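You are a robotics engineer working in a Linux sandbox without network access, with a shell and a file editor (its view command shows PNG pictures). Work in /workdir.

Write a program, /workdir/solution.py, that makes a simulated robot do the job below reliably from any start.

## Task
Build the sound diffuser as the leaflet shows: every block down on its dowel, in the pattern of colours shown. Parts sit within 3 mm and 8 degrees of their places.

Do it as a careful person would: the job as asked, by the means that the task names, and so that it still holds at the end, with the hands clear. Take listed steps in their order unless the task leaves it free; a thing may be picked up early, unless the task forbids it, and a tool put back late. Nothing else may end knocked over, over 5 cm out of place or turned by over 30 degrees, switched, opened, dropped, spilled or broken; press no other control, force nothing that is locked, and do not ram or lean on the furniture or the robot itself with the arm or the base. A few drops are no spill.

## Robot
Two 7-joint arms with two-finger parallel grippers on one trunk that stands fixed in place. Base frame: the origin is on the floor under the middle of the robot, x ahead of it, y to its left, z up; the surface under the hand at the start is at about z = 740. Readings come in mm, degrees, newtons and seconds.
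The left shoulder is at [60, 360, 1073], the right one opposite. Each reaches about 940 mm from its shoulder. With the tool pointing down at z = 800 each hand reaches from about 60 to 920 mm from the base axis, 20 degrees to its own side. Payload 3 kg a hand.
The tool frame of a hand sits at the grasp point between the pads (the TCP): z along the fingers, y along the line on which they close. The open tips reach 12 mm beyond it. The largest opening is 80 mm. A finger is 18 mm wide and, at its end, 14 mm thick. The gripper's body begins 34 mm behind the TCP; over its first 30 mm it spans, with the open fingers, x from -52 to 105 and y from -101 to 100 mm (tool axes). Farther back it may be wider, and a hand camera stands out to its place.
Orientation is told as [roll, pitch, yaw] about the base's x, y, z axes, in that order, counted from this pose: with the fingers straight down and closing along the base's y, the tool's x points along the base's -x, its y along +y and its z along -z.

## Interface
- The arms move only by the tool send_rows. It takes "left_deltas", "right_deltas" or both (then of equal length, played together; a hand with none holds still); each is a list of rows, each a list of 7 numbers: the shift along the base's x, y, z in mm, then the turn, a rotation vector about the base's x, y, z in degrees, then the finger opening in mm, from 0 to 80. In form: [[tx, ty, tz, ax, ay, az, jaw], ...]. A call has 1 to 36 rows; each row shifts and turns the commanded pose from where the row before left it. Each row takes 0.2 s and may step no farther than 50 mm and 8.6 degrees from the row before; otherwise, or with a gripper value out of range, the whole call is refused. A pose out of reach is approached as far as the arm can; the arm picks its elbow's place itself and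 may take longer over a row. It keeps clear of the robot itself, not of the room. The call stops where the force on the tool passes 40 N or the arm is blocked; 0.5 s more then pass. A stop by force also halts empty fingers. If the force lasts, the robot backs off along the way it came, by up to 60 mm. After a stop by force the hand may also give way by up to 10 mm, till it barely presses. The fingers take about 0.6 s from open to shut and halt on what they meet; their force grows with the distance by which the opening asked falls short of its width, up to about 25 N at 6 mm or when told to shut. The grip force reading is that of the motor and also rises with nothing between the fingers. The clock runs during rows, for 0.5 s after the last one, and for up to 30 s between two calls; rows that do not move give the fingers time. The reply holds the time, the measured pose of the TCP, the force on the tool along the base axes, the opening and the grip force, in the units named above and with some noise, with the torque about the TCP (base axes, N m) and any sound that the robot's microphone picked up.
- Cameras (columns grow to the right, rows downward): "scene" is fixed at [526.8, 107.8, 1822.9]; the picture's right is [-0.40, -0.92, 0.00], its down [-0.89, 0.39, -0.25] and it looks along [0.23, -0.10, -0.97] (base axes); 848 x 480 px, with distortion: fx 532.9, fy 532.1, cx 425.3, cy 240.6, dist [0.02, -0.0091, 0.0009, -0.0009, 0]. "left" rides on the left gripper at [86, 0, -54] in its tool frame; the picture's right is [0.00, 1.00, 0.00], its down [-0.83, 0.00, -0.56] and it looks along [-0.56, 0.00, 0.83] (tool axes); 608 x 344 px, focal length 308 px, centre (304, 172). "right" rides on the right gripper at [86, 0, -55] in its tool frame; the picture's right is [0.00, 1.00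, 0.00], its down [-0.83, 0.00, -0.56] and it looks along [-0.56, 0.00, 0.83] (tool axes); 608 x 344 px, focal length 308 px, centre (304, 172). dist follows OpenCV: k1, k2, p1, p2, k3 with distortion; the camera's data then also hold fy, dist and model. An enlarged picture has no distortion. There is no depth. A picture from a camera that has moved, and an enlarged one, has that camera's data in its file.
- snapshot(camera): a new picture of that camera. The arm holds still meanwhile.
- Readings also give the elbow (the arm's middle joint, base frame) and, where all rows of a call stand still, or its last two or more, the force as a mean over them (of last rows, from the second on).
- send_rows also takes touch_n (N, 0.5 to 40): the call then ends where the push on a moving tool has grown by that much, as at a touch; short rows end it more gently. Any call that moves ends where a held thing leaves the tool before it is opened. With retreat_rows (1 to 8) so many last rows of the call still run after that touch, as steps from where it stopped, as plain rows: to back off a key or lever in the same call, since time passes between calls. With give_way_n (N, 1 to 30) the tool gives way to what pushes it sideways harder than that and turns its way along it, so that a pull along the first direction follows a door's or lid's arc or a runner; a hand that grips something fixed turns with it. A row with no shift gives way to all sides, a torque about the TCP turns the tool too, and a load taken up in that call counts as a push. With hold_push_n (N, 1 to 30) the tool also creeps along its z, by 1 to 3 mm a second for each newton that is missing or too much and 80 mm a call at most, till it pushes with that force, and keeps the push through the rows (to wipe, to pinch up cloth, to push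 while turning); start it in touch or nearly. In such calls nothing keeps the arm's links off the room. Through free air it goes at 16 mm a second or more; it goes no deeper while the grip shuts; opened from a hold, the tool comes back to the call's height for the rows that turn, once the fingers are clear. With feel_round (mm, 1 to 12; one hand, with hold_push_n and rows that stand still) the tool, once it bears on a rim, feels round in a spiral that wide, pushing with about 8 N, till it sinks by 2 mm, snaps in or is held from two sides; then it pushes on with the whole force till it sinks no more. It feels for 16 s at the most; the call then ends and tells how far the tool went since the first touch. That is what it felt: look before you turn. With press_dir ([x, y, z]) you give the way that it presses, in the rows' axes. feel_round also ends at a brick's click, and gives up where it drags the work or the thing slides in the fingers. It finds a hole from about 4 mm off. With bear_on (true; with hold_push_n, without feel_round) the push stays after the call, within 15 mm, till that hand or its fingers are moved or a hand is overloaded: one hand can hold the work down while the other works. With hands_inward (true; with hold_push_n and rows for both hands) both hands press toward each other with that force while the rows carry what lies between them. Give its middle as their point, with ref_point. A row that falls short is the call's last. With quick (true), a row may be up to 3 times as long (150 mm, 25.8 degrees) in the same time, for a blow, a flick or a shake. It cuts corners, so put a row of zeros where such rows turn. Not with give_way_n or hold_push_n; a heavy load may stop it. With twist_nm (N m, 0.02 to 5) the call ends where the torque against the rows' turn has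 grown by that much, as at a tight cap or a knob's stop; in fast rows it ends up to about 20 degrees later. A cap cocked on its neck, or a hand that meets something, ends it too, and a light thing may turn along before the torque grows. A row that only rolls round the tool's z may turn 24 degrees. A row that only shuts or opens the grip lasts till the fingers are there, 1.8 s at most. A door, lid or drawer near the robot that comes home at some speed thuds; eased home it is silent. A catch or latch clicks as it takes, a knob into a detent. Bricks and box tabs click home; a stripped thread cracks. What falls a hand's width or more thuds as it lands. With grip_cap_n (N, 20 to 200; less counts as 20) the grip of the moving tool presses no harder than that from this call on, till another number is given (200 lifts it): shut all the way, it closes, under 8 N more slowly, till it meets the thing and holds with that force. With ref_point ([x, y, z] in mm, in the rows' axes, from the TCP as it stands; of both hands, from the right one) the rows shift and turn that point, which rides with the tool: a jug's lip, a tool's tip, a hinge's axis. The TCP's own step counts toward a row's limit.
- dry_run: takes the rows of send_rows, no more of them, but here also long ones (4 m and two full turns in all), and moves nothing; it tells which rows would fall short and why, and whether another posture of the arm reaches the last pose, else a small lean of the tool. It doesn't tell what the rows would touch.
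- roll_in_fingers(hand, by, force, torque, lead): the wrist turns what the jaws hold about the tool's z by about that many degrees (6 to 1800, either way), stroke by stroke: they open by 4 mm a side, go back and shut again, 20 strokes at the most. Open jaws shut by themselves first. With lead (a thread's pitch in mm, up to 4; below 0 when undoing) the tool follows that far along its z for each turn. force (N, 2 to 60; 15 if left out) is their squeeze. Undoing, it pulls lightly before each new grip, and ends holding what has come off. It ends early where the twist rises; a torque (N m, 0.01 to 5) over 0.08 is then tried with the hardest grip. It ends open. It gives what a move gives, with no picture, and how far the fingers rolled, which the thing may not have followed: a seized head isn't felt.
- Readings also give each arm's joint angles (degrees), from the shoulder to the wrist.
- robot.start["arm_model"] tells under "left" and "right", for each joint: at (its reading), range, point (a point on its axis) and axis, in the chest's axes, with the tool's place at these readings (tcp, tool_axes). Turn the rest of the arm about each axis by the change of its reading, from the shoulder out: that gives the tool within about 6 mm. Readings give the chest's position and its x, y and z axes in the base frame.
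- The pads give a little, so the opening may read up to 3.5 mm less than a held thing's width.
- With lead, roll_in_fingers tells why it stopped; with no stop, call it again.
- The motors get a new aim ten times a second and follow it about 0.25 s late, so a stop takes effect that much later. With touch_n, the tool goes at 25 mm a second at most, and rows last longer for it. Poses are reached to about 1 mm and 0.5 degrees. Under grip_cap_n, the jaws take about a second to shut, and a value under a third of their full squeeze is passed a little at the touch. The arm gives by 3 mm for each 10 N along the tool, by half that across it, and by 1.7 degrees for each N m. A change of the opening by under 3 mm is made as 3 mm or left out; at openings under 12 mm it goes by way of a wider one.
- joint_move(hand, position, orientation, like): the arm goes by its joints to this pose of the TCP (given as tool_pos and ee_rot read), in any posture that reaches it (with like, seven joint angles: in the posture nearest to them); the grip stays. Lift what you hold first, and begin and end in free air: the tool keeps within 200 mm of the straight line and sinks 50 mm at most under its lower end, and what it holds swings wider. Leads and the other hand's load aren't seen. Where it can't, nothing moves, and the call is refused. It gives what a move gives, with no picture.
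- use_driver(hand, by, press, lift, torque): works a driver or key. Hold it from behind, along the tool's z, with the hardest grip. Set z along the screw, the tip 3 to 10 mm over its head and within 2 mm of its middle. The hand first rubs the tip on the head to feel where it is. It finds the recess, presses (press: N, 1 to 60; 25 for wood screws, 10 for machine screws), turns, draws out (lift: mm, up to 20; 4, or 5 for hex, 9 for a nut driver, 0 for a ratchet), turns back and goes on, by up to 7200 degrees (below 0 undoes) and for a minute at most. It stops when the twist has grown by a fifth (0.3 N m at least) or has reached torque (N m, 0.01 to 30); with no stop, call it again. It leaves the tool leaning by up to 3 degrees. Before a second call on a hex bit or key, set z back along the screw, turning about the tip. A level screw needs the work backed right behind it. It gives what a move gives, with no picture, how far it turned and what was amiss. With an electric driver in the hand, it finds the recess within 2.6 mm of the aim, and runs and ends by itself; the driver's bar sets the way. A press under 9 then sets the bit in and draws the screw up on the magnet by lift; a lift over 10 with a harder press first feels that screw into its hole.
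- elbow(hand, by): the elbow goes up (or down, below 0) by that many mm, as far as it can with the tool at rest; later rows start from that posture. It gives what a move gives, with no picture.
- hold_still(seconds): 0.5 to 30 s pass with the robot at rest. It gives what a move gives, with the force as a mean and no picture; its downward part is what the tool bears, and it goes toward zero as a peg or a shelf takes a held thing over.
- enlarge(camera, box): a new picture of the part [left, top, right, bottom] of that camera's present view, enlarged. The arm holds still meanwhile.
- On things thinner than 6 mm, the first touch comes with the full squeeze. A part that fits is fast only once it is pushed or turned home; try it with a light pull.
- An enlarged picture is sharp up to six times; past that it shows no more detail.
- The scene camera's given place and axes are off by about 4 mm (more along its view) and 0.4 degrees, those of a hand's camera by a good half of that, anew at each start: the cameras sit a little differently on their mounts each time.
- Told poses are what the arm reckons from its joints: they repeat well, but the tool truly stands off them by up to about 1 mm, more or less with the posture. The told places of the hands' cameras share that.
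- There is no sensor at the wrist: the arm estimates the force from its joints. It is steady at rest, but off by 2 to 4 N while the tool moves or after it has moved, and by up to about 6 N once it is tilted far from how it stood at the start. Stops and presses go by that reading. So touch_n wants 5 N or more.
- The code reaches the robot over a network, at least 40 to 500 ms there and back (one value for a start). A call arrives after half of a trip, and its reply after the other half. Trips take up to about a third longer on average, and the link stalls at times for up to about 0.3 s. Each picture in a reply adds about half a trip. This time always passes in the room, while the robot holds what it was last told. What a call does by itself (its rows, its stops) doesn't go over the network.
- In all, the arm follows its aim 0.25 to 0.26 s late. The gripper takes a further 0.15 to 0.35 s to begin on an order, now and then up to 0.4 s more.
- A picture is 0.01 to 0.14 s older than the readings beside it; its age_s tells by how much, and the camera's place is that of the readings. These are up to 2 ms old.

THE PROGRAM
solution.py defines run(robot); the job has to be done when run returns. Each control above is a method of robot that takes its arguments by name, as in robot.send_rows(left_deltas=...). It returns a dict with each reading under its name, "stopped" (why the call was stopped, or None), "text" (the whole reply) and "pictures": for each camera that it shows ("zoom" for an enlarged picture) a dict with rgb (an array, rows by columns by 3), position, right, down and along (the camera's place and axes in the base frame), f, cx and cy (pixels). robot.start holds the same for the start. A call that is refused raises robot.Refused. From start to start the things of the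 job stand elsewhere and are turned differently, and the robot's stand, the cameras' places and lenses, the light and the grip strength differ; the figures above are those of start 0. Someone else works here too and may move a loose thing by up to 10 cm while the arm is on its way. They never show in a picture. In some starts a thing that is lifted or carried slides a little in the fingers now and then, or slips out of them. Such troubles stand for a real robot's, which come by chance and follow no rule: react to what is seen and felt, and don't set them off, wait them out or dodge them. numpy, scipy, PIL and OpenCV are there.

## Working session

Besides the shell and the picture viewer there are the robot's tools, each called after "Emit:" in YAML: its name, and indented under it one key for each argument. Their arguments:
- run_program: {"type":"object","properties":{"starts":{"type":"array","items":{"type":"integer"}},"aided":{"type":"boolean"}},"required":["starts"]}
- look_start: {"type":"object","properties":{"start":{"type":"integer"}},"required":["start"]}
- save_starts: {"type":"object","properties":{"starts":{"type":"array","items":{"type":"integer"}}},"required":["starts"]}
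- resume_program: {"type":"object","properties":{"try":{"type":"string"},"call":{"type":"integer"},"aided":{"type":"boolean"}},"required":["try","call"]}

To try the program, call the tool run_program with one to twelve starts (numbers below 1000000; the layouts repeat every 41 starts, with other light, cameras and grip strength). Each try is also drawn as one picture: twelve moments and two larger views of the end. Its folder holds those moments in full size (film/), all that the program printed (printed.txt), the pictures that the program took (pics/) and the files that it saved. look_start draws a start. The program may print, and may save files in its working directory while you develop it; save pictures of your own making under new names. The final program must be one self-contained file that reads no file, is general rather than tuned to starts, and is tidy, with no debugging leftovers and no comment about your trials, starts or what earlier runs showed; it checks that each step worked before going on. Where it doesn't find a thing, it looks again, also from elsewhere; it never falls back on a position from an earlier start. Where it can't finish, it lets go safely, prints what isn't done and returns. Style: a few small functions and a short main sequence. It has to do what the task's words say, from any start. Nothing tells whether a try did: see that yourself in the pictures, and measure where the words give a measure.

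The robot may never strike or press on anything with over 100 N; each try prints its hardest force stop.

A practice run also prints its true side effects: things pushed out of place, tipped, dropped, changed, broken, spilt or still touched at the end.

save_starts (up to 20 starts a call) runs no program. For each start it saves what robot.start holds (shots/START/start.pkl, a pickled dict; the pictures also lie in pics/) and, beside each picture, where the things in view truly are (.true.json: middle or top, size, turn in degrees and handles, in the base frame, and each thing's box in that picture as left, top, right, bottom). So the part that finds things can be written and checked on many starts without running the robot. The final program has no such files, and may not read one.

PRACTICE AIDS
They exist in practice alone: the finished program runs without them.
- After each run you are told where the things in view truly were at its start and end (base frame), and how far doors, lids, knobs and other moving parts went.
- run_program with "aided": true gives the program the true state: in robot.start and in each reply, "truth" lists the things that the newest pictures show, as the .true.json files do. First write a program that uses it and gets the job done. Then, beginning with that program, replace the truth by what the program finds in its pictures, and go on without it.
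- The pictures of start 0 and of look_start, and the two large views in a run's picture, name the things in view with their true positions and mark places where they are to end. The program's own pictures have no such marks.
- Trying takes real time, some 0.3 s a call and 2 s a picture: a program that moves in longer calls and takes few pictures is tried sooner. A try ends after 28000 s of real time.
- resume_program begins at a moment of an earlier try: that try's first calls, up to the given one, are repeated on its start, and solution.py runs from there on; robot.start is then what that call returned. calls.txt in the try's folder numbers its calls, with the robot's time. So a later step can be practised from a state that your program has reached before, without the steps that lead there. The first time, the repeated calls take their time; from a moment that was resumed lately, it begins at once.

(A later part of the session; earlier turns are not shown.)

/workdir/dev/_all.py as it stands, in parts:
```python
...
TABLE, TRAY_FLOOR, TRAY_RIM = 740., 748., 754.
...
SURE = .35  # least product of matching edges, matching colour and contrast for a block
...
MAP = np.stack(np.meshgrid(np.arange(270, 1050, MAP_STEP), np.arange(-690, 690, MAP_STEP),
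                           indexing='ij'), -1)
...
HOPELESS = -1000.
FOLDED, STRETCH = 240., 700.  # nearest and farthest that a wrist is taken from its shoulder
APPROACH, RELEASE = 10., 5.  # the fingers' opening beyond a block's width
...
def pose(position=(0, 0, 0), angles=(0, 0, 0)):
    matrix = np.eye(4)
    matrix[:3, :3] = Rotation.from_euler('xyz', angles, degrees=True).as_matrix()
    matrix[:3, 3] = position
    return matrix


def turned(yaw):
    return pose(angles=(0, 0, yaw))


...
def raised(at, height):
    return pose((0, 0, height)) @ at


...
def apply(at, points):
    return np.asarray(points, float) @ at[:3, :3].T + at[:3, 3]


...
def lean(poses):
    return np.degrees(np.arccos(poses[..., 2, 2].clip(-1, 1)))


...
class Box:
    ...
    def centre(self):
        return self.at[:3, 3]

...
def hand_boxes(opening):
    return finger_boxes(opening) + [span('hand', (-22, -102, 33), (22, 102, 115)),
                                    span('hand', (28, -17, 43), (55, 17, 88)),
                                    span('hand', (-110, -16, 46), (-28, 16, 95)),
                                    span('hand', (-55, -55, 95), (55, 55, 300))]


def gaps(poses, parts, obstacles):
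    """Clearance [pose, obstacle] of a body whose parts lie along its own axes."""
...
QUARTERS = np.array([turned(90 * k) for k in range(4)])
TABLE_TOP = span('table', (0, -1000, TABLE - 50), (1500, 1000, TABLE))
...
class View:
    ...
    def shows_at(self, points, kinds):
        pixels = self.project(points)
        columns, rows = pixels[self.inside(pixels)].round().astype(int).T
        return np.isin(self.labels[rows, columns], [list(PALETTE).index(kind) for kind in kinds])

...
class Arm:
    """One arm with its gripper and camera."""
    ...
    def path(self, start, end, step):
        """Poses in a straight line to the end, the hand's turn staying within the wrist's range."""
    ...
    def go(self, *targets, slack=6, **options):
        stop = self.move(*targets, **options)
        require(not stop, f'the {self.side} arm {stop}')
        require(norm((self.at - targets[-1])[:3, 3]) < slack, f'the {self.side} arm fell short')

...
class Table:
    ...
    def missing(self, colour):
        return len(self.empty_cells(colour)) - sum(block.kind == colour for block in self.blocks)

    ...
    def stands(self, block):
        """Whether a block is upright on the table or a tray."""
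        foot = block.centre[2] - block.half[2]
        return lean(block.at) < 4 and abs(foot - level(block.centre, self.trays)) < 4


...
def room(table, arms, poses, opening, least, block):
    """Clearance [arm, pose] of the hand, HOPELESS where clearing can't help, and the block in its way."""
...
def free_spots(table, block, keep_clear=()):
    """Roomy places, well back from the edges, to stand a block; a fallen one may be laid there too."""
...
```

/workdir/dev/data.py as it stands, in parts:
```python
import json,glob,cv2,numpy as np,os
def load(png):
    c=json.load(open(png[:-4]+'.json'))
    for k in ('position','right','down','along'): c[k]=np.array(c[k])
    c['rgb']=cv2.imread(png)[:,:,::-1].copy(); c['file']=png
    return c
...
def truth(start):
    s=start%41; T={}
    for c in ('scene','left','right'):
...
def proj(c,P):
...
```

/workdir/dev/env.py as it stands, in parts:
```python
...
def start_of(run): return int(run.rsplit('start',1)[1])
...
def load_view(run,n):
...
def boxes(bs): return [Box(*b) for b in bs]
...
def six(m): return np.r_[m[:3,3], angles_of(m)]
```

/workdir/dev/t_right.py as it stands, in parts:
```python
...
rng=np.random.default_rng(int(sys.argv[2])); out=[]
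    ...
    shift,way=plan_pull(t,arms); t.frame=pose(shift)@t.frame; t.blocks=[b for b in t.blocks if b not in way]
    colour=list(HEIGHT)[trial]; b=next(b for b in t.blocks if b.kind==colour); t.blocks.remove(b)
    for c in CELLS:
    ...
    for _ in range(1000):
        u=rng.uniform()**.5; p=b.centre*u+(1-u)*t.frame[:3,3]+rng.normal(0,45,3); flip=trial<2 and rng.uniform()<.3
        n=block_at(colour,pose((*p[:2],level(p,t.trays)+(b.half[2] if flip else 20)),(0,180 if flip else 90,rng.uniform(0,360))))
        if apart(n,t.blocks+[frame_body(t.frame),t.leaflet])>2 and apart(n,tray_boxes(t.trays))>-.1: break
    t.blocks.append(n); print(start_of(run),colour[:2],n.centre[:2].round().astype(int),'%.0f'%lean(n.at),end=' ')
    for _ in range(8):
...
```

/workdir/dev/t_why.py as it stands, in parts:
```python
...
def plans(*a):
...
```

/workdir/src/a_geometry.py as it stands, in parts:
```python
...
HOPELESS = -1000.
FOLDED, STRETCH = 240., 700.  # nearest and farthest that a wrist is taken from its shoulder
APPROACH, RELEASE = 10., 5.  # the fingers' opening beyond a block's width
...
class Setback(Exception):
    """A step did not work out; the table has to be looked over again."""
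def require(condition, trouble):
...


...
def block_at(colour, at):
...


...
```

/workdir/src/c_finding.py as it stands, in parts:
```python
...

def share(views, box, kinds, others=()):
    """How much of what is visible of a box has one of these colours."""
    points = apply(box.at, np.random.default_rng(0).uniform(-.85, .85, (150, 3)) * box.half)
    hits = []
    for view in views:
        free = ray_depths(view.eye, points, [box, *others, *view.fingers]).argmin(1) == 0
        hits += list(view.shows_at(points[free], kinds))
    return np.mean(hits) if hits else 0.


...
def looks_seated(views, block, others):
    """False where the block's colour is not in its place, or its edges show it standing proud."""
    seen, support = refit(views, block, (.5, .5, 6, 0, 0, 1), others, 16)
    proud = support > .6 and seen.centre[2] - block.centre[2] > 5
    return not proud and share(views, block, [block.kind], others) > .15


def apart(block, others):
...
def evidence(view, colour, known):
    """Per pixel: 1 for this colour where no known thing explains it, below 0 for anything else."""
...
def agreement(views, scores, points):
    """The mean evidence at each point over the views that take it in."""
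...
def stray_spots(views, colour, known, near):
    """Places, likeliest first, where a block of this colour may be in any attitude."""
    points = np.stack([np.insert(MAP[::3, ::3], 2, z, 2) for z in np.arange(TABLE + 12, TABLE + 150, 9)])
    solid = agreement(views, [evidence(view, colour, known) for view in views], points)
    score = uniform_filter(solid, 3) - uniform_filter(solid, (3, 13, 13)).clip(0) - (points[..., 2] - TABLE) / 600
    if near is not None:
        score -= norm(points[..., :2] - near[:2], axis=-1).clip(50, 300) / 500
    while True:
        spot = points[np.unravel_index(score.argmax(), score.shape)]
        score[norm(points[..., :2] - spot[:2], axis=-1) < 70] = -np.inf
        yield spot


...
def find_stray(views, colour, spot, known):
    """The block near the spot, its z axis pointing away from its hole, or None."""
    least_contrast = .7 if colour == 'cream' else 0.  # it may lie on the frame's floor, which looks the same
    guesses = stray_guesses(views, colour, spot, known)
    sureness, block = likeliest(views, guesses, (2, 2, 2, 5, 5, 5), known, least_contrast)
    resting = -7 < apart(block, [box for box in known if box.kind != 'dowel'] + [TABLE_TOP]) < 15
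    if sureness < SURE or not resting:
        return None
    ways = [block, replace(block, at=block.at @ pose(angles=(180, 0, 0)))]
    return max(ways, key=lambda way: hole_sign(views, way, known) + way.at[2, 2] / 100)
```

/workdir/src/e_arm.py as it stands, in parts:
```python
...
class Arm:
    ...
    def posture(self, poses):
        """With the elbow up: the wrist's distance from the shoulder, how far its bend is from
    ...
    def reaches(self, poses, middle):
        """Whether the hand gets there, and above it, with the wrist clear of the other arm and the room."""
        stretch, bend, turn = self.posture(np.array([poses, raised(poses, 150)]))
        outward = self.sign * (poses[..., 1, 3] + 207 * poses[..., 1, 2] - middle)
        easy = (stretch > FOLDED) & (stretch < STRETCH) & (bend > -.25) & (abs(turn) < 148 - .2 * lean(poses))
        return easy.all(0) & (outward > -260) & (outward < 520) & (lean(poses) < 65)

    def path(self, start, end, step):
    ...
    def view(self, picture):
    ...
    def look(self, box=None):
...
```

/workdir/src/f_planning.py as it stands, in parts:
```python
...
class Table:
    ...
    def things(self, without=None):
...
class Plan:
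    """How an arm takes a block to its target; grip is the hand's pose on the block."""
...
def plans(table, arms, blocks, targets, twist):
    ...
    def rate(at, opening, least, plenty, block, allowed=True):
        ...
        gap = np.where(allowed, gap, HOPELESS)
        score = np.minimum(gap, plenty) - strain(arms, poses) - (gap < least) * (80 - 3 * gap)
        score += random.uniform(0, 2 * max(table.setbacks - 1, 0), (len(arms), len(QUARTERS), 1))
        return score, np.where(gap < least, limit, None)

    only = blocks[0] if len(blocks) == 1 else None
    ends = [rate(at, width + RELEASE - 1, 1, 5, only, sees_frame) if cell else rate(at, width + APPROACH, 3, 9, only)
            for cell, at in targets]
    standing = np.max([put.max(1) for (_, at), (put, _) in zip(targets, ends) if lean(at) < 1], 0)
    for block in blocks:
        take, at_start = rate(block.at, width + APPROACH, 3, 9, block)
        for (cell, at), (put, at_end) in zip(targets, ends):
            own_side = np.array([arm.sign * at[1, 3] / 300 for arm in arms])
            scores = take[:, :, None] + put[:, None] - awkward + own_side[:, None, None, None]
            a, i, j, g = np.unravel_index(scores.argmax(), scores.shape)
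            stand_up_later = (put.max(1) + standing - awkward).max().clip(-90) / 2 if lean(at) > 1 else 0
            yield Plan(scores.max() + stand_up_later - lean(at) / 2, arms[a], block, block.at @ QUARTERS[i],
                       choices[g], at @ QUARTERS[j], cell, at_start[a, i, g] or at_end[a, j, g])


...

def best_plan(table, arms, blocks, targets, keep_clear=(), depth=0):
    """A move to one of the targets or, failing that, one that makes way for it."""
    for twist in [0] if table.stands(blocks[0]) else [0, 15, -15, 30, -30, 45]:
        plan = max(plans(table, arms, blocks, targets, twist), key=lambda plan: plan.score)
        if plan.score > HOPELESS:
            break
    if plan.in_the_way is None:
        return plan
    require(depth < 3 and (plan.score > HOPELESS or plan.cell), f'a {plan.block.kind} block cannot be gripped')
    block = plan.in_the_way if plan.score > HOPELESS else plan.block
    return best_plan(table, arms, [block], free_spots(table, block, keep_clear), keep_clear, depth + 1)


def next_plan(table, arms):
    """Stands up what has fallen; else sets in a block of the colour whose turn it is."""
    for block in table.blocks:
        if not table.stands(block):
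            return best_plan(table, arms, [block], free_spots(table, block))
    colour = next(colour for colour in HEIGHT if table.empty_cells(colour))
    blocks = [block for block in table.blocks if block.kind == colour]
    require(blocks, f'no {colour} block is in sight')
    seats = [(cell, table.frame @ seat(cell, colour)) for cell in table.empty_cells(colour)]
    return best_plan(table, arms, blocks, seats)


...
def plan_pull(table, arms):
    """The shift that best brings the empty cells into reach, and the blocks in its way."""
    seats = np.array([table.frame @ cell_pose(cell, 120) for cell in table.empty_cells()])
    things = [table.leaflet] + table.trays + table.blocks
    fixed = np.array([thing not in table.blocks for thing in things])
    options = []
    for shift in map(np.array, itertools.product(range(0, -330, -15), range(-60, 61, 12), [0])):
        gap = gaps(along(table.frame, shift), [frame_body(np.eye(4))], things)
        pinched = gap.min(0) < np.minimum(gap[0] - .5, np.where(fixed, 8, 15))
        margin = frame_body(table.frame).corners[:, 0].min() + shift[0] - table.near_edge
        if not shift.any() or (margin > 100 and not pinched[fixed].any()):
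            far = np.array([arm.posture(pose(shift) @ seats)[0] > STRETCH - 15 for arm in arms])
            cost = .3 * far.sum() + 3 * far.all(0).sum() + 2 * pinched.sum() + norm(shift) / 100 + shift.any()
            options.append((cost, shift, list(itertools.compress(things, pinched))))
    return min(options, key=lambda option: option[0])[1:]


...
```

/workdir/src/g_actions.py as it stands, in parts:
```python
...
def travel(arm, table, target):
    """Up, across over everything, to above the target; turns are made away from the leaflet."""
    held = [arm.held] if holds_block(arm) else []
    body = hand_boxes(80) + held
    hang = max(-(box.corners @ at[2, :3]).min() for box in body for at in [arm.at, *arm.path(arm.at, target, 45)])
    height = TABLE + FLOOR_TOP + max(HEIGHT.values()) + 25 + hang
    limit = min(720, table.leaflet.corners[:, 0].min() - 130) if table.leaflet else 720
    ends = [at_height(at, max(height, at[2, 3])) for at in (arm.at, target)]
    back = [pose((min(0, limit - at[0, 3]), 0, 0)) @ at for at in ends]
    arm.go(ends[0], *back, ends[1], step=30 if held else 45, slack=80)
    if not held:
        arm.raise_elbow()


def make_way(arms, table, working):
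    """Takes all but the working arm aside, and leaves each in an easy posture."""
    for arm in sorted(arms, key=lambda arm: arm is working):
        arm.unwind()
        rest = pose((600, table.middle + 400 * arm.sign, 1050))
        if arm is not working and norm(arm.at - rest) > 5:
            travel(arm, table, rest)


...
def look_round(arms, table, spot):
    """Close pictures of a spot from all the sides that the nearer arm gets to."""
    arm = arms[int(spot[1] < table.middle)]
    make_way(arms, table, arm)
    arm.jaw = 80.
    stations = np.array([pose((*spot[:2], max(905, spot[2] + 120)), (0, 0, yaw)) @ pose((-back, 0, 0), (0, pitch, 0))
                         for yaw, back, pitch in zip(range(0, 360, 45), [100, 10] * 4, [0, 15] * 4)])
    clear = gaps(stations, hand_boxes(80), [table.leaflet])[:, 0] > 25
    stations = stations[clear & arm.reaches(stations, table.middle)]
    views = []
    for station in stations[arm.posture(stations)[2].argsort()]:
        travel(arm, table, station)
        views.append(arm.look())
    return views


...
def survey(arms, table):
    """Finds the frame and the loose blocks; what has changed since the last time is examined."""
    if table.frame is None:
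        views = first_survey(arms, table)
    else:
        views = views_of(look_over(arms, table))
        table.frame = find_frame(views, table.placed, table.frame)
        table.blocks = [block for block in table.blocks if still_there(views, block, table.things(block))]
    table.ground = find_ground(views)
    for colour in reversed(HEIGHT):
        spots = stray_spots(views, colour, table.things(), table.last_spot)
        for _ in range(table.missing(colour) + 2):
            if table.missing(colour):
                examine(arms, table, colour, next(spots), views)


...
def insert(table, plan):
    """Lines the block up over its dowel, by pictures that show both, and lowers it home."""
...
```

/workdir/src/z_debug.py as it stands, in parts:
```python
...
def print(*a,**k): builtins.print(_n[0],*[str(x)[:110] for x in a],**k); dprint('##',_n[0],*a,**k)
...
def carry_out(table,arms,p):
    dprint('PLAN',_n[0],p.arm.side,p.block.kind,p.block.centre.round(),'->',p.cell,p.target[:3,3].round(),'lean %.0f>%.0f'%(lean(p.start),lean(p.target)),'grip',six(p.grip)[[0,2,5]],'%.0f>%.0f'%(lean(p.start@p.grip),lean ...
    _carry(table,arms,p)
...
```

View /workdir/view/a.png

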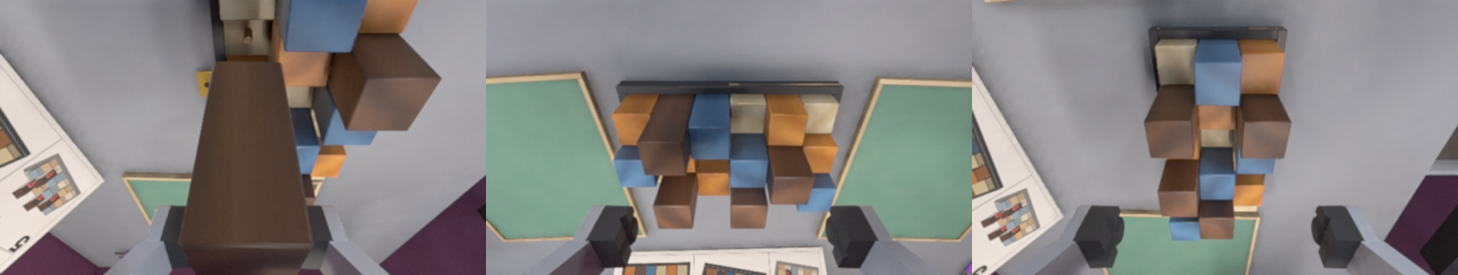

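```bash
cd /workdir && python3 - <<'E'
def sub(f,a,b):
    s=open(f).read(); assert s.count(a)==1,(f,a,s.count(a)); open(f,'w').write(s.replace(a,b))
sub('src/c_finding.py','''def share(views, box, kinds, others=()):
    """How much of what is visible of a box has one of these colours."""
    points = apply(box.at, np.random.default_rng(0).uniform(-.85, .85, (150, 3)) * box.half)
    hits = []
''','''def share(views, box, kinds, others=(), if_hidden=0.):
    """How much of what is visible of a box has one of these colours."""
    points = apply(box.at, np.random.default_rng(0).uniform(-.85, .85, (150, 3)) * box.half)
    hits = [if_hidden] * 8
''')
sub('src/c_finding.py','''        hits += list(view.shows_at(points[free], kinds))
    return np.mean(hits) if hits else 0.
''','''        hits += list(view.shows_at(points[free], kinds))
    return np.mean(hits)
''')
sub('src/c_finding.py','''    """False where the block's colour is not in its place, or its edges show it standing proud."""''','''    """False where another colour shows in the block's place, or its edges show it standing proud."""''')
sub('src/c_finding.py','share(views, block, [block.kind], others) > .15','share(views, block, [block.kind], others, if_hidden=1.) > .15')
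sub('src/c_finding.py','''    resting = -7 < apart(block, [box for box in known if box.kind != 'dowel'] + [TABLE_TOP]) < 15
    if sureness < SURE or not resting:
        return None
''','''    afloat = max(apart(block, known + [TABLE_TOP]), 0)
    solid = [box for box in known if box.kind != 'dowel'] + [TABLE_TOP]
    if sureness - afloat / 100 < SURE or apart(replace(block, half=np.zeros(3)), solid) < 8:
        return None
''')
sub('src/e_arm.py','''        """Whether the hand gets there, and above it, with the wrist clear of the other arm and the room."""
        stretch, bend, turn = self.posture(np.array([poses, raised(poses, 150)]))
        outward = self.sign * (poses[..., 1, 3] + 207 * poses[..., 1, 2] - middle)
        easy = (stretch > FOLDED) & (stretch < STRETCH) & (bend > -.25) & (abs(turn) < 148 - .2 * lean(poses))
        return easy.all(0) & (outward > -260) & (outward < 520) & (lean(poses) < 65)
''','''        """Whether the hand gets there, and above it, keeping clear of the other arm and the wall."""
        stretch, bend, turn = self.posture(np.array([poses, raised(poses, 150)]))
        easy = (stretch > FOLDED) & (stretch < STRETCH) & (bend > -.25) & (abs(turn) < 148 - .2 * lean(poses))
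        fingers, wrist = (self.sign * (poses[..., 1, :] @ (0, 0, up, 1) - middle) for up in (0, 207))
        return easy.all(0) & (np.minimum(fingers, wrist) > -250) & (wrist < 520) & (lean(poses) < 65)
''')
sub('src/g_actions.py','''    """Takes all but the working arm aside, and leaves each in an easy posture."""
''','''    """Takes all but the working arm aside, higher after setbacks, and leaves each in an easy posture."""
''')
sub('src/g_actions.py','rest = pose((600, table.middle + 400 * arm.sign, 1050))','rest = pose((600, table.middle + 400 * arm.sign, 1100 + 10 * table.setbacks), (0, 0, -90 * arm.sign))')
sub('src/g_actions.py','''    """Close pictures of a spot from all the sides that the nearer arm gets to."""
    arm = arms[int(spot[1] < table.middle)]
    make_way(arms, table, arm)
    arm.jaw = 80.
    stations = np.array([pose((*spot[:2], max(905, spot[2] + 120)), (0, 0, yaw)) @ pose((-back, 0, 0), (0, pitch, 0))
                         for yaw, back, pitch in zip(range(0, 360, 45), [100, 10] * 4, [0, 15] * 4)])
    clear = gaps(stations, hand_boxes(80), [table.leaflet])[:, 0] > 25
    stations = stations[clear & arm.reaches(stations, table.middle)]
    views = []
    for station in stations[arm.posture(stations)[2].argsort()]:
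        travel(arm, table, station)
        views.append(arm.look())
    return views
''','''    """Close pictures of a spot from all sides, by the second arm too where the first gets to few."""
    over = pose((*spot[:2], max(905, spot[2] + 120)))
    stations = np.array([over @ turned(yaw) @ pose((-back, 0, 0), (0, pitch, 0))
                         for yaw, back, pitch in zip(range(0, 360, 45), [100, 10] * 4, [0, 15] * 4)])
    clear = gaps(stations, hand_boxes(80), [table.leaflet])[:, 0] > 25
    reached = {arm: stations[clear & arm.reaches(stations, table.middle)] for arm in arms}
    views = []
    for arm in sorted(arms, key=lambda arm: -len(reached[arm])):
        if len(views) < 5 and len(reached[arm]):
            make_way(arms, table, arm)
            arm.jaw = 80.
            for station in reached[arm][arm.posture(reached[arm])[2].argsort()]:
                travel(arm, table, station)
                views.append(arm.look())
    return views
''')
sub('src/g_actions.py','range(table.missing(colour) + 2)','range(table.missing(colour) + 5 + table.setbacks)')
E
cat > dev/t_rank.py <<'E'
exec(open('/workdir/dev/env.py').read())
import warnings; warnings.simplefilter('ignore')
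for run in sys.argv[1:]:
    found=[(int(m[1]),m[2],np.array([float(m[3]),float(m[4])])) for m in re.finditer(r'STRAY (\d+) (\w+) [^\n]*?array\(\[ *(-?[\d.]+), *(-?[\d.]+)',open(run+'/log.txt').read())]
    seen=set()
    for f in sorted(glob.glob(run+'/spots_*.pkl')):
        ns,colour,known,near=pickle.load(open(f,'rb')); nxt=[x for x in found if x[0]>ns[-1] and x[1]==colour]
        if not nxt or nxt[0][0] in seen or near is None: continue
        seen.add(nxt[0][0]); V=[load_view(run,n) for n in ns]; known=boxes(known); t=nxt[0][2]
        points = np.stack([np.insert(MAP[::3, ::3], 2, z, 2) for z in np.arange(TABLE + 12, TABLE + 150, 9)])
        solid = agreement(V, [evidence(view, colour, known) for view in V], points)
        base = uniform_filter(solid, 3) - uniform_filter(solid, (3, 13, 13)).clip(0) - (points[..., 2] - TABLE) / 600
        R=[]
        for w in (500,1000,2000):
            score=base-norm(points[..., :2] - near[:2], axis=-1).clip(50, 300) / w
            for k in range(15):
                spot = points[np.unravel_index(score.argmax(), score.shape)]
                score[norm(points[..., :2] - spot[:2], axis=-1) < 70] = -np.inf
                if norm(spot[:2]-t)<50: break
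            R.append(k)
        print(run[-11:],ns[-1],colour,'d %.0f'%norm(near[:2]-t),R,flush=True)
E
(timeout 560 python3 dev/t_rank.py runs/023_start1[12] runs/022_start1[4567] > /tmp/a.txt 2>&1 &); timeout 560 python3 dev/t_rank.py runs/023_start1[36] runs/023_start2[23] runs/018_start[578]; sleep 5; cat /tmp/a.txt
```

```text
023_start13 83 cream d 12 [3, 4, 5]
023_start13 257 cream d 24 [4, 4, 5]
023_start13 387 orange d 2 [0, 0, 0]
023_start13 486 blue d 121 [0, 0, 0]
023_start13 606 blue d 17 [0, 0, 0]
023_start13 722 brown d 2 [0, 0, 0]
023_start16 81 cream d 1 [0, 0, 0]
023_start16 152 cream d 22 [0, 0, 0]
023_start16 263 orange d 2 [0, 0, 0]
023_start16 352 blue d 116 [0, 0, 0]
023_start16 478 blue d 67 [0, 0, 0]
023_start16 763 brown d 3 [0, 0, 0]
023_start16 822 brown d 40 [0, 0, 0]
023_start22 83 cream d 1 [6, 6, 8]
023_start22 169 cream d 119 [0, 0, 0]
023_start22 308 orange d 153 [0, 0, 0]
023_start22 459 blue d 83 [0, 0, 0]
023_start22 560 blue d 176 [0, 0, 0]
023_start22 627 blue d 1 [0, 0, 0]
023_start22 674 blue d 1 [0, 0, 0]
023_start22 720 blue d 0 [0, 0, 0]
023_start22 767 blue d 1 [0, 0, 0]
023_start22 813 blue d 1 [0, 0, 0]
023_start22 859 blue d 1 [0, 0, 0]
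023_start22 906 blue d 1 [0, 0, 0]
023_start23 82 cream d 0 [0, 0, 0]
/018_start5 84 cream d 18 [1, 1, 1]
/018_start5 136 cream d 62 [2, 3, 3]
/018_start5 299 orange d 60 [0, 0, 0]
/018_start5 341 orange d 145 [0, 0, 0]
/018_start5 385 orange d 102 [0, 0, 0]
/018_start5 467 orange d 69 [0, 0, 0]
/018_start5 591 blue d 15 [0, 0, 0]
/018_start7 104 cream d 18 [14, 7, 7]
/018_start7 263 orange d 40 [0, 0, 0]
/018_start7 384 blue d 8 [0, 0, 0]
/018_start7 520 brown d 88 [0, 0, 0]
/018_start7 583 brown d 103 [0, 0, 0]
/018_start8 82 cream d 77 [1, 3, 3]
/018_start8 277 orange d 72 [0, 0, 0]
/018_start8 475 blue d 145 [0, 0, 0]
/018_start8 601 brown d 64 [0, 0, 0]
023_start11 81 cream d 2 [14, 14, 14]
023_start11 165 cream d 167 [3, 4, 3]
023_start11 658 orange d 3 [0, 0, 0]
023_start12 81 cream d 1 [0, 0, 1]
023_start12 136 cream d 51 [5, 5, 6]
023_start12 261 cream d 14 [5, 5, 6]
023_start12 383 orange d 25 [0, 0, 0]
023_start12 445 orange d 11 [0, 0, 0]
023_start12 486 orange d 18 [0, 0, 0]
023_start12 679 orange d 34 [0, 0, 0]
023_start12 773 blue d 1 [0, 0, 0]
023_start12 871 brown d 51 [0, 0, 0]
023_start12 1008 cream d 841 [4, 1, 1]
022_start14 124 cream d 88 [0, 0, 0]
022_start15 113 cream d 10 [0, 0, 1]
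022_start15 194 cream d 35 [0, 0, 0]
022_start15 284 cream d 12 [0, 0, 0]
022_start15 318 cream d 19 [0, 0, 0]
022_start15 369 cream d 84 [0, 1, 2]
022_start16 115 cream d 2 [0, 0, 1]
022_start16 188 cream d 76 [0, 0, 0]
022_start16 404 blue d 100 [0, 0, 0]
022_start17 119 cream d 79 [0, 0, 0]
```

```bash
cd /workdir && python3 - <<'E'
s=open('dev/t_rank.py').read()
s=s.replace("if not nxt or","if colour!='cream' or not nxt or").replace("known=boxes(known);","known=[replace(b,kind='cream') if b.kind=='floor' else b for b in boxes(known)];")
s=s.replace("for w in (500,1000,2000):","for lo,w in ((50,500),(0,500),(0,800)):").replace(".clip(50, 300)",".clip(lo, 300)")
open('dev/t_rank2.py','w').write(s)
E
(timeout 560 python3 dev/t_rank2.py runs/023_start1[12] runs/022_start1[4567] > /tmp/a.txt 2>&1 &); timeout 560 python3 dev/t_rank2.py runs/023_start1[36] runs/023_start2[23] runs/018_start[578] runs/019*; sleep 5; cat /tmp/a.txt
```

```text
023_start13 83 cream d 12 [0, 0, 1]
023_start13 257 cream d 24 [1, 0, 3]
023_start16 81 cream d 1 [0, 0, 0]
023_start16 152 cream d 22 [0, 0, 0]
023_start22 83 cream d 1 [0, 0, 2]
023_start22 169 cream d 119 [0, 0, 0]
023_start23 82 cream d 0 [0, 0, 2]
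/018_start5 84 cream d 18 [0, 0, 0]
/018_start5 136 cream d 62 [0, 0, 2]
/018_start7 104 cream d 18 [3, 1, 6]
/018_start8 82 cream d 77 [0, 0, 0]
019_start10 66 cream d 75 [0, 0, 0]
019_start10 150 cream d 18 [1, 0, 2]
019_start10 184 cream d 0 [1, 0, 2]
019_start10 236 cream d 0 [1, 0, 4]
019_start10 341 cream d 5 [0, 0, 0]
019_start11 112 cream d 35 [0, 0, 4]
019_start11 198 cream d 6 [0, 0, 0]
019_start12 111 cream d 140 [0, 0, 0]
019_start12 216 cream d 25 [0, 0, 0]
019_start12 256 cream d 46 [0, 0, 0]
019_start13 110 cream d 2 [0, 0, 2]
023_start11 81 cream d 2 [6, 0, 4]
023_start11 165 cream d 167 [0, 0, 0]
023_start12 81 cream d 1 [2, 0, 3]
023_start12 136 cream d 51 [3, 0, 5]
023_start12 261 cream d 14 [3, 0, 6]
023_start12 1008 cream d 841 [4, 2, 1]
022_start14 124 cream d 88 [0, 0, 0]
022_start15 113 cream d 10 [0, 0, 0]
022_start15 194 cream d 35 [0, 0, 0]
022_start15 284 cream d 12 [0, 0, 0]
022_start15 318 cream d 19 [0, 0, 0]
022_start15 369 cream d 84 [0, 0, 0]
022_start16 115 cream d 2 [0, 0, 0]
022_start16 188 cream d 76 [0, 0, 0]
022_start17 119 cream d 79 [0, 0, 0]
```

```bash
cd /workdir && python3 - <<'E'
def sub(f,a,b):
    s=open(f).read(); assert s.count(a)==1,(f,a,s.count(a)); open(f,'w').write(s.replace(a,b))
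sub('src/c_finding.py','''    points = np.stack([np.insert(MAP[::3, ::3], 2, z, 2)''','''    known = [replace(box, kind='cream') if box.kind == 'floor' else box for box in known]
    points = np.stack([np.insert(MAP[::3, ::3], 2, z, 2)''')
sub('src/c_finding.py','.clip(50, 300) / 500','.clip(0, 300) / 500')
s=open('dev/t_right.py').read()
s=s.replace("b=next(b for b in t.blocks if b.kind==colour)","b=max((b for b in t.blocks if b.kind==colour),key=lambda b:b.centre[0]+rng.normal(0,40))")
s=s.replace("u=rng.uniform()**.5; p=b.centre*u+(1-u)*t.frame[:3,3]+rng.normal(0,45,3)","a=rng.uniform(-2,2); p=b.centre+rng.uniform(60,130)*np.array([np.cos(a),np.sin(a),0])")
s=s.replace("t.blocks.append(n); print(start_of(run),colour[:2],n.centre[:2].round().astype(int),","t.blocks.append(n); print(start_of(run),colour[:2],n.centre[:2].round().astype(int),'dy %.0f leaf %.0f'%(n.centre[1]-t.middle,apart(n,[t.leaflet])),")
open('dev/t_far.py','w').write(s)
E
cd dev; (timeout 570 python3 t_far.py 0 1 > /tmp/r0.txt 2>&1 &); timeout 570 python3 t_far.py 1 1 > /tmp/r1.txt 2>&1; sleep 5; cat /tmp/r0.txt /tmp/r1.txt | cut -c1-200
```

```text
101 cr [776 399] dy 288 leaf 188 90 |l or 0>0 b0 (13) a orange block cannot be gripped12s
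101 or [807 385] dy 274 leaf 151 90 |l bl 0>0 b0 (19) |l br 12>12 b0 (17) |l or 0>0 b90 (-28) |r or 54>36 b0 (4) 17s
101 bl [876 618] dy 507 leaf 154 90 a blue block cannot be gripped26s
101 br [ 852 -154] dy -265 leaf 136 90 |r br 30>60 b0 (5) 4s
108 cr [ 743 -276] dy -234 leaf 212 180 |r cr 0>0 b180 (-117) |r cr 30>60 b90 (-46) |r cr 36>54 b0 (-4) 17s
108 or [960 220] dy 262 leaf 4 90 a orange block cannot be gripped32s
108 bl [ 972 -268] dy -226 leaf 53 90 a blue block cannot be gripped25s
108 br [ 988 -401] dy -359 leaf 170 90 a brown block cannot be gripped31s
112 cr [ 660 -132] dy -226 leaf 244 90 |r cr 0>0 b90 (-31) |l cr 60>30 b0 (2) 11s
112 or [ 827 -146] dy -240 leaf 79 90 |r br 12>12 b0 (16) |r or 0>0 b90 (-28) |l or 30>60 b0 (8) 18s
112 bl [791 596] dy 501 leaf 251 90 |l bl 30>60 b0 (1) 5s
112 br [ 819 -146] dy -241 leaf 102 90 |r br 6>6 b90 (-30) |r br 42>48 b0 (8) 11s
118 cr [ 655 -260] dy -372 leaf 277 180 |r cr 0>0 b180 (-120) |r cr 54>36 b90 (-58) |r cr 60>30 b0 (-7) 12s
118 or [717 445] dy 332 leaf 285 180 |l or 0>0 b180 (-118) |l or 30>60 b90 (-43) |l or 30>60 b0 (5) 12s
118 bl [827 629] dy 516 leaf 345 90 |lT bl 16>16 b90 (-34) |l bl 48>42 b0 (7) 15s
118 br [ 807 -429] dy -541 leaf 229 90 |r br 0>0 b90 (-26) |r br 42>48 b0 (8) 8s
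85 cr [704 484] dy 428 leaf 261 90 |l or 0>0 b0 (17) |l cr 0>0 b90 (-31) |r cr 60>30 b0 (-1) 14s
85 or [ 802 -292] dy -348 leaf 247 90 |r bl 0>0 b0 (18) |r br 0>0 b0 (19) |r or 0>0 b90 (-34) |l or 30>60 b0 (5) 16s
85 bl [ 973 -203] dy -259 leaf 94 90 a blue block cannot be gripped25s
85 br [958 325] dy 269 leaf 11 90 a brown block cannot be gripped25s
91 cr [701 482] dy 525 leaf 375 180 |l cr 6>6 b180 (-118) |l cr 54>36 b90 (-50) |l cr 60>30 b0 (-5) 13s
91 or [ 845 -323] dy -280 leaf 127 180 |r or 0>0 b0 (18) |r br 12>12 b0 (15) |r or 0>0 b180 (-125) |l or 60>30 b90 (-40) |r or 30>60 b0 (3) 26s
91 bl [964 343] dy 386 leaf 116 90 a blue block cannot be gripped31s
91 br [889  61] dy 103 leaf 39 90 a brown block cannot be gripped30s
106 cr [ 641 -389] dy -444 leaf 371 90 |r bl 0>0 b0 (19) |r cr 0>0 b90 (-31) |l cr 60>30 b0 (0) 12s
106 or [847 -88] dy -143 leaf 107 180 |r bl 12>12 b0 (10) |r or 30>60 b90 (-42) |l or 54>36 b0 (5) 15s
106 bl [937 541] dy 486 leaf 261 90 a blue block cannot be gripped24s
106 br [ 969 -343] dy -398 leaf 87 90 a brown block cannot be gripped30s
110 cr [ 761 -218] dy -272 leaf 187 90 |r cr 0>0 b90 (-31) |l cr 60>30 b0 (0) 10s
110 or [ 802 -201] dy -255 leaf 153 90 |r br 24>24 b0 (14) |r bl 12>12 b0 (15) |r or 30>60 b0 (0) 13s
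110 bl [ 985 -215] dy -269 leaf 90 90 a blue block cannot be gripped25s
110 br [1009  420] dy 366 leaf 45 90 a brown block cannot be gripped27s
115 cr [ 571 -528] dy -430 leaf 305 180 |r cr 0>0 b180 (-123) |r cr 0>0 b180 (-118) |r cr 0>0 b180 (-118) |r cr 0>0 b180 (-118) |r cr 0>0 b180 (-118) |r cr 0>0 b180 (-118) |r cr 0>0 b180 (-118) |r cr 
115 or [ 712 -239] dy -141 leaf 120 180 |r or 30>60 b90 (-55) |r or 48>42 b0 (-5) 11s
115 bl [760 304] dy 402 leaf 188 90 |l bl 12>12 b90 (-34) |r bl 36>54 b0 (8) 10s
115 br [919 260] dy 358 leaf 148 90 |l br 30>60 b0 (3) 6s
82 cr [ 685 -428] dy -390 leaf 288 90 |r cr 36>36 b90 (-47) |l cr 60>30 b0 (-1) 6s
82 or [846 177] dy 214 leaf 92 180 |l bl 0>0 b0 (19) |l or 36>54 b90 (-47) |r or 30>60 b0 (6) 13s
82 bl [ 922 -170] dy -133 leaf 15 90 a blue block cannot be gripped23s
82 br [974 306] dy 344 leaf 83 90 a brown block cannot be gripped22s
89 cr [673 246] dy 234 leaf 254 90 |l cr 0>0 b90 (-38) |r cr 60>30 b0 (-3) 12s
89 or [774 269] dy 258 leaf 149 180 |l br 24>24 b0 (15) |l or 0>0 b180 (-117) |r or 36>54 b90 (-42) |r or 30>60 b0 (3) 25s
89 bl [ 975 -260] dy -271 leaf 16 90 a blue block cannot be gripped22s
89 br [852 396] dy 385 leaf 121 90 |l br 0>0 b90 (-26) |r br 36>54 b0 (8) 8s
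94 cr [707 376] dy 290 leaf 223 180 |l cr 18>18 b180 (-127) |l cr 6>6 b180 (-117) |l cr 54>36 b90 (-50) |l cr 60>30 b0 (0) 18s
94 or [803 497] dy 411 leaf 245 180 |l bl 0>0 b0 (14) |l or 0>0 b0 (15) |l or 30>60 b90 (-88) |r or 0>0 b90 (-26) |l or 30>60 b0 (8) 27s
94 bl [848 -24] dy -110 leaf 98 90 a blue block cannot be gripped29s
94 br [ 842 -154] dy -240 leaf 106 90 |rT br 33>60 b0 (2) 11s
```

```bash
cd /workdir/dev && cat t_why.py; cat > t_dbg.py <<'E'
from t_plans import *
import warnings; warnings.simplefilter('ignore')
t=pickle.load(open(sys.argv[1],'rb')); arms=[Arm(R,'left'),Arm(R,'right')]
import env
_bp=best_plan
b=next(b for b in t.blocks if not t.stands(b))
for d in range(5):
    p=max(plans(t,arms,[b],free_spots(t,b),0),key=lambda p:p.score)
    print(b.kind,six(b.at).round(),p.arm.side,'%.0f'%p.score,p.target[:3,3].round(),'%.0f'%lean(p.target),p.in_the_way and (p.in_the_way.kind,p.in_the_way.centre.round()))
    if p.in_the_way is None or p.score<HOPELESS: break
    b=p.in_the_way
print([(b.kind,*b.centre[:2].round()) for b in t.blocks])
E
python3 t_dbg.py /tmp/fail_101_cream.pkl | sed 's/np.float64//g'
```

```text
from t_plans import *
import warnings; warnings.simplefilter('ignore')
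t=pickle.load(open(sys.argv[1],'rb')); arms=[Arm(R,'left'),Arm(R,'right')]
b=t.blocks[-1]; print(six(b.at),'middle',t.middle,'leaflet',t.leaflet.corners[[0,2]].round())
ch,aw=grips(b.kind,False); poses=(b.at@QUARTERS)[:,None]@ch
for arm in arms:
    ok=arm.reaches(poses,t.middle); print(arm.side,ok.sum(),'of',(lean(poses)<65).sum())
gap,lim=room(t,arms,poses,50,3,b)
for a in range(2):
    o=np.argsort(-gap[a].ravel())[:4]
    for k in o:
        i,g=np.unravel_index(k,gap[a].shape); print(a,'%.1f'%gap[a,i,g],lim[i,g].kind,six(poses[i,g]).round(),np.array(arms[a].posture(poses[i,g])).round(2))
_p=plans
def plans(*a):
    L=list(_p(*a)); p=max(L,key=lambda p:p.score); print('plan',a[-1],p.block.kind,p.block.centre.round(),'%.0f'%p.score,p.in_the_way and (p.in_the_way.kind,p.in_the_way.centre.round())); return L
import env; env.plans=plans
try: next_plan(t,arms)
except Setback as e: print(e)
cream [776. 399. 768. 162.  90.   0.] left -155 [480. 444. 760.] 90 ('orange', array([778., 457., 776.]))
orange [778. 457. 776.   0.   0.  -1.] left -73 [480. 549. 768.] 0 ('cream', array([776., 399., 768.]))
cream [776. 399. 768. 162.  90.   0.] left -155 [480. 444. 760.] 90 ('orange', array([778., 457., 776.]))
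orange [778. 457. 776.   0.   0.  -1.] left -73 [480. 549. 768.] 0 ('cream', array([776., 399., 768.]))
cream [776. 399. 768. 162.  90.   0.] left -155 [480. 444. 760.] 90 ('orange', array([778., 457., 776.]))
[('brown', (860.0), (434.0)), ('brown', (860.0), (349.0)), ('brown', (872.0), (-222.0)), ('brown', (854.0), (-313.0)), ('blue', (859.0), (518.0)), ('blue', (871.0), (-116.0)), ('blue', (747.0), (-270.0)), ('blue', (755.0), (333.0)), ('orange', (778.0), (457.0)), ('orange', (679.0), (-273.0)), ('orange', (797.0), (-209.0)), ('orange', (758.0), (-145.0)), ('cream', (543.0), (304.0)), ('cream', (505.0), (-230.0)), ('cream', (551.0), (-55.0)), ('cream', (633.0), (349.0)), ('cream', (776.0), (399.0)), ('orange', (648.0), (528.0))]
```

```bash
cd /workdir && python3 - <<'E'
def sub(f,a,b):
    s=open(f).read(); assert s.count(a)==1,(f,a,s.count(a)); open(f,'w').write(s.replace(a,b))
s=open('src/f_planning.py').read()
a=s.index('def best_plan('); b=s.index('def next_plan(')
s=s[:a]+'''def direct_plan(table, arms, blocks, targets):
    for twist in [0] if table.stands(blocks[0]) else [0, 15, -15, 30, -30, 45]:
        plan = max(plans(table, arms, blocks, targets, twist), key=lambda plan: plan.score)
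        if plan.score > HOPELESS:
            break
    return plan


def best_plan(table, arms, blocks, targets, keep_clear=()):
    """A move to one of the targets or, failing that, one that makes way for it."""
    plan = direct_plan(table, arms, blocks, targets)
    if plan.in_the_way is None:
        return plan
    require(plan.score > HOPELESS or plan.cell, f'a {plan.block.kind} block is out of reach')
    crowd = (plan.in_the_way if plan.score > HOPELESS else plan.block).centre
    for block in sorted(table.blocks, key=lambda block: norm(block.centre - crowd))[:6]:
        clearing = direct_plan(table, arms, [block], free_spots(table, block, keep_clear))
        if clearing.in_the_way is None:
            return clearing
    raise Setback(f'there is no room to grip a {plan.block.kind} block')


'''+s[b:]
open('src/f_planning.py','w').write(s)
sub('src/a_geometry.py','240., 700.','240., 712.')
sub('src/f_planning.py','STRETCH - 15','STRETCH - 27')
E
cd dev; cat > /tmp/t2.py <<'E'
import sys; sys.path.insert(0,'/workdir/dev')
from t_plans import *
import warnings; warnings.simplefilter('ignore')
t=pickle.load(open('/workdir/dev/tab_115.pkl','rb')); arms=[Arm(R,'left'),Arm(R,'right')]
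shift,way=plan_pull(t,arms); t.frame=pose(shift)@t.frame
b=next(b for b in t.blocks if b.kind=='cream' and b.centre[0]>500); t.blocks.remove(b)
n=block_at('cream',pose((571,-528,763),(0,180,20))); t.blocks.append(n); print(t.near_edge,t.middle,t.frame[:2,3])
for k in range(3):
    L=list(plans(t,arms,[t.blocks[-1]],free_spots(t,t.blocks[-1]),0))
    for p in sorted(L,key=lambda p:-p.score)[:12]: print(p.arm.side,'%.0f'%p.score,six(p.target).round(),'%.0f>%.0f'%(lean(p.start@p.grip),lean(p.target@p.grip)),p.in_the_way and (p.in_the_way.kind,p.in_the_way.centre.round()))
    p=max(L,key=lambda p:p.score); t.blocks[-1]=replace(p.block,at=p.target); print(sorted({tuple(x.target[:2,3].round().astype(int).tolist()) for x in L}))
E
python3 /tmp/t2.py
```

```text
270.0 -98.24998474121094 [560.39 -71.7 ]
right -122 [ 585. -249.  755.  180.    0.  -90.] 0>0 None
right -123 [ 753. -228.  755. -180.    0.   90.] 0>0 None
right -123 [669.  45. 755. 180.   0. -90.] 0>0 None
right -123 [396. 150. 755. 180.   0. -90.] 0>0 None
right -125 [ 396. -186.  755.  180.    0.  -90.] 0>0 None
right -129 [774.  45. 755. 180.   0. -90.] 18>18 None
right -4127 [396. 150. 755.   0.   0.   0.] 126>54 ('table', array([750.,   0., 715.]))
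right -4127 [ 753. -228.  755.    0.    0.   90.] 126>54 ('table', array([750.,   0., 715.]))
right -4128 [ 396. -186.  755.    0.    0.    0.] 126>54 ('table', array([750.,   0., 715.]))
right -4129 [ 753. -228.  760.  -80.  -90.    0.] 72>18 ('table', array([750.,   0., 715.]))
right -4132 [ 396. -186.  760. -100.   90.    0.] 66>24 ('table', array([750.,   0., 715.]))
right -4133 [669.  45. 760. 135. -90.   0.] 66>24 ('table', array([750.,   0., 715.]))
[(396, -186), (396, 150), (543, 171), (585, -249), (669, 45), (753, -228), (774, 45), (963, 171)]
right -118 [ 753. -228.  755. -180.    0.   90.] 0>0 None
right -118 [669.  45. 755. 180.   0. -90.] 0>0 None
right -118 [396. 150. 755. 180.   0. -90.] 0>0 None
right -118 [ 501. -207.  755.  180.    0.  -90.] 0>0 None
right -119 [ 396. -186.  755.  180.    0.  -90.] 0>0 None
left -120 [543. 171. 763. 180.   0. 180.] 6>6 None
right -125 [774.  45. 755. 180.   0. -90.] 24>24 None
right -4127 [396. 150. 755.   0.   0.   0.] 126>54 ('table', array([750.,   0., 715.]))
right -4127 [ 753. -228.  755.    0.    0.   90.] 126>54 ('table', array([750.,   0., 715.]))
right -4128 [ 501. -207.  755.    0.    0.    0.] 126>54 ('table', array([750.,   0., 715.]))
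right -4128 [ 396. -186.  755.    0.    0.    0.] 126>54 ('table', array([750.,   0., 715.]))
right -4130 [396. 150. 760.  45.  90.   0.] 30>60 ('table', array([750.,   0., 715.]))
[(396, -186), (396, 150), (501, -207), (543, 171), (669, 45), (753, -228), (774, 45), (963, 171)]
right -118 [ 585. -249.  755.  180.    0.  -90.] 0>0 None
right -118 [ 459. -564.  755.  180.    0.  180.] 0>0 None
right -118 [669.  45. 755. 180.   0. -90.] 0>0 None
right -119 [396. 150. 755. 180.   0. -90.] 0>0 None
right -120 [ 396. -186.  755.  180.    0.  180.] 18>18 None
right -128 [ 774.   45.  755. -180.    0.   90.] 36>36 None
right -4122 [ 396. -186.  755.    0.    0.  180.] 54>126 ('table', array([750.,   0., 715.]))
right -4123 [ 459. -564.  755.    0.    0.   90.] 54>126 ('table', array([750.,   0., 715.]))
right -4127 [ 585. -249.  755.    0.    0.  -90.] 54>126 ('table', array([750.,   0., 715.]))
right -4128 [396. 150. 760. 100.  90.   0.] 42>48 ('table', array([750.,   0., 715.]))
right -4129 [396. 150. 760.  45.  90.   0.] 36>54 ('table', array([750.,   0., 715.]))
right -4132 [ 396. -186.  760. -100.   90.    0.] 36>54 ('table', array([750.,   0., 715.]))
[(396, -186), (396, 150), (459, -564), (543, 171), (585, -249), (669, 45), (774, 45), (963, 171)]
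```

```bash
cd /workdir && python3 - <<'E'
def sub(f,a,b):
    s=open(f).read(); assert s.count(a)==1,(f,a,s.count(a)); open(f,'w').write(s.replace(a,b))
sub('src/f_planning.py','''    standing = np.max([put.max(1) for (_, at), (put, _) in zip(targets, ends) if lean(at) < 1], 0)
    for block in blocks:
        take, at_start = rate(block.at, width + APPROACH, 3, 9, block)
        for (cell, at), (put, at_end) in zip(targets, ends):
            own_side = np.array([arm.sign * at[1, 3] / 300 for arm in arms])
            scores = take[:, :, None] + put[:, None] - awkward + own_side[:, None, None, None]
            a, i, j, g = np.unravel_index(scores.argmax(), scores.shape)
            stand_up_later = (put.max(1) + standing - awkward).max().clip(-90) / 2 if lean(at) > 1 else 0
            yield Plan(scores.max() + stand_up_later - lean(at) / 2, arms[a], block, block.at @ QUARTERS[i],
                       choices[g], at @ QUARTERS[j], cell, at_start[a, i, g] or at_end[a, j, g])
''','''    leans, best_puts = lean(np.array([at for _, at in targets])), np.array([put.max(1) for put, _ in ends])
    for block in blocks:
        take, at_start = rate(block.at, width + APPROACH, 3, 9, block)
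        for (cell, at), (put, at_end) in zip(targets, ends):
            own_side = np.array([arm.sign * at[1, 3] / 300 for arm in arms])
            scores = take[:, :, None] + put[:, None] - awkward + own_side[:, None, None, None]
            a, i, j, g = np.unravel_index(scores.argmax(), scores.shape)
            next_moves = put.max(1) + best_puts[leans < lean(at) - 1] - awkward
            still_to_do = lean(at) - next_moves.max(initial=-90) if lean(at) > 1 else 0
            yield Plan(scores.max() - still_to_do / 2, arms[a], block, block.at @ QUARTERS[i],
                       choices[g], at @ QUARTERS[j], cell, at_start[a, i, g] or at_end[a, j, g])
''')
sub('src/g_actions.py','''    arm.go(ends[0], *back, ends[1], step=30 if held else 45, slack=80)
''','''    if held and gaps(np.array(arm.path(raised(arm.at, 25), back[0], 8)), body, table.things()).min() > 8:
        ends[0] = raised(arm.at, 25)  # it rises on its way in, so a slip can't drop it out of reach
    arm.go(ends[0], *back, ends[1], step=30 if held else 45, slack=80)
''')
E
cd dev; python3 /tmp/t2.py | head -20; (timeout 500 python3 t_far.py 0 1 > /tmp/r0.txt 2>&1 &); timeout 500 python3 t_far.py 1 1 > /tmp/r1.txt 2>&1; sleep 25; cat /tmp/r0.txt /tmp/r1.txt | cut -c1-200 | grep "block\|b180"
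```

```text
270.0 -98.24998474121094 [560.39 -71.7 ]
right -79 [ 396. -186.  755.  180.    0.  -90.] 0>0 None
right -80 [396. 150. 755. 180.   0. -90.] 0>0 None
right -122 [ 585. -249.  755.  180.    0.  -90.] 0>0 None
right -123 [ 753. -228.  755. -180.    0.   90.] 0>0 None
right -123 [669.  45. 755. 180.   0. -90.] 0>0 None
right -129 [774.  45. 755. 180.   0. -90.] 18>18 None
right -4127 [396. 150. 755.   0.   0.   0.] 126>54 ('table', array([750.,   0., 715.]))
right -4127 [ 753. -228.  755.    0.    0.   90.] 126>54 ('table', array([750.,   0., 715.]))
right -4128 [ 396. -186.  755.    0.    0.    0.] 126>54 ('table', array([750.,   0., 715.]))
right -4129 [ 753. -228.  760.  -80.  -90.    0.] 72>18 ('table', array([750.,   0., 715.]))
right -4132 [ 396. -186.  760. -100.   90.    0.] 66>24 ('table', array([750.,   0., 715.]))
right -4133 [669.  45. 760. 135. -90.   0.] 66>24 ('table', array([750.,   0., 715.]))
[(396, -186), (396, 150), (543, 171), (585, -249), (669, 45), (753, -228), (774, 45), (963, 171)]
left -72 [ 459. -207.  755. -180.    0.   90.] 0>0 None
left -75 [ 396.  150.  755. -180.    0.   90.] 0>0 None
left -88 [396. 150. 760. -80. -90.   0.] 30>60 None
left -114 [543. 171. 763. 180.   0. 180.] 0>0 None
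left -117 [ 669.   45.  755. -180.    0.   90.] 0>0 None
left -119 [ 774.   45.  755. -180.    0.   90.] 6>6 None
101 bl [876 618] dy 507 leaf 154 90 a blue block is out of reach29s
108 cr [ 743 -276] dy -234 leaf 212 180 |r cr 0>0 b180 (-71) |r cr 30>60 b90 (-46) |r cr 36>54 b0 (-4) 17s
108 or [960 220] dy 262 leaf 4 90 a orange block is out of reach34s
108 bl [ 972 -268] dy -226 leaf 53 90 a blue block is out of reach27s
108 br [ 988 -401] dy -359 leaf 170 90 a brown block is out of reach26s
118 cr [ 655 -260] dy -372 leaf 277 180 |r cr 6>6 b180 (-77) |r cr 54>36 b90 (-54) |r cr 60>30 b0 (-4) 13s
118 or [717 445] dy 332 leaf 285 180 |l or 0>0 b180 (-71) |l or 6>6 b180 (-70) |l or 6>6 b180 (-68) |l or 6>6 b180 (-70) |l or 6>6 b180 (-68) |l or 6>6 b180 (-70) |l or 6>6 b180 (-68) |l or 6>6 b180 (
85 bl [ 973 -203] dy -259 leaf 94 90 a blue block is out of reach20s
85 br [958 325] dy 269 leaf 11 90 a brown block is out of reach23s
91 cr [701 482] dy 525 leaf 375 180 |l cr 6>6 b180 (-74) |r cr 30>60 b90 (-48) |l cr 60>30 b0 (-3) 11s
91 or [ 845 -323] dy -280 leaf 127 180 |r or 0>0 b0 (18) |r br 12>12 b0 (16) |r or 0>0 b180 (-78) |l or 60>30 b90 (-40) |r or 30>60 b0 (3) 21s
91 bl [964 343] dy 386 leaf 116 90 a blue block is out of reach22s
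91 br [889  61] dy 103 leaf 39 90 a brown block is out of reach31s
106 bl [937 541] dy 486 leaf 261 90 a blue block is out of reach31s
106 br [ 969 -343] dy -398 leaf 87 90 a brown block is out of reach30s
110 bl [ 985 -215] dy -269 leaf 90 90 a blue block is out of reach30s
110 br [1009  420] dy 366 leaf 45 90 a brown block is out of reach24s
115 cr [ 571 -528] dy -430 leaf 305 180 |r cr 0>0 b180 (-79) |l cr 0>0 b180 (-72) |l cr 0>0 b180 (-72) |l cr 0>0 b180 (-72) |l cr 0>0 b180 (-72) |l cr 0>0 b180 (-72) |l cr 0>0 b180 (-72) |l cr 0>0 b18
82 bl [ 922 -170] dy -133 leaf 15 90 a blue block is out of reach24s
82 br [974 306] dy 344 leaf 83 90 a brown block is out of reach19s
89 or [774 269] dy 258 leaf 149 180 |l br 0>0 b0 (19) |l or 0>0 b180 (-70) |r or 36>54 b90 (-42) |r or 30>60 b0 (3) 20s
89 bl [ 975 -260] dy -271 leaf 16 90 a blue block is out of reach23s
94 cr [707 376] dy 290 leaf 223 180 |l cr 18>18 b180 (-83) |l cr 54>36 b90 (-50) |l cr 60>30 b0 (0) 9s
94 or [803 497] dy 411 leaf 245 180 |l bl 0>0 b0 (14) |l or 0>0 b0 (15) |l or 0>0 b180 (-70) |l or 60>30 b90 (-47) |r or 0>0 b90 (-28) |r or 30>60 b0 (3) 22s
94 bl [848 -24] dy -110 leaf 98 90 a blue block is out of reach22s
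```

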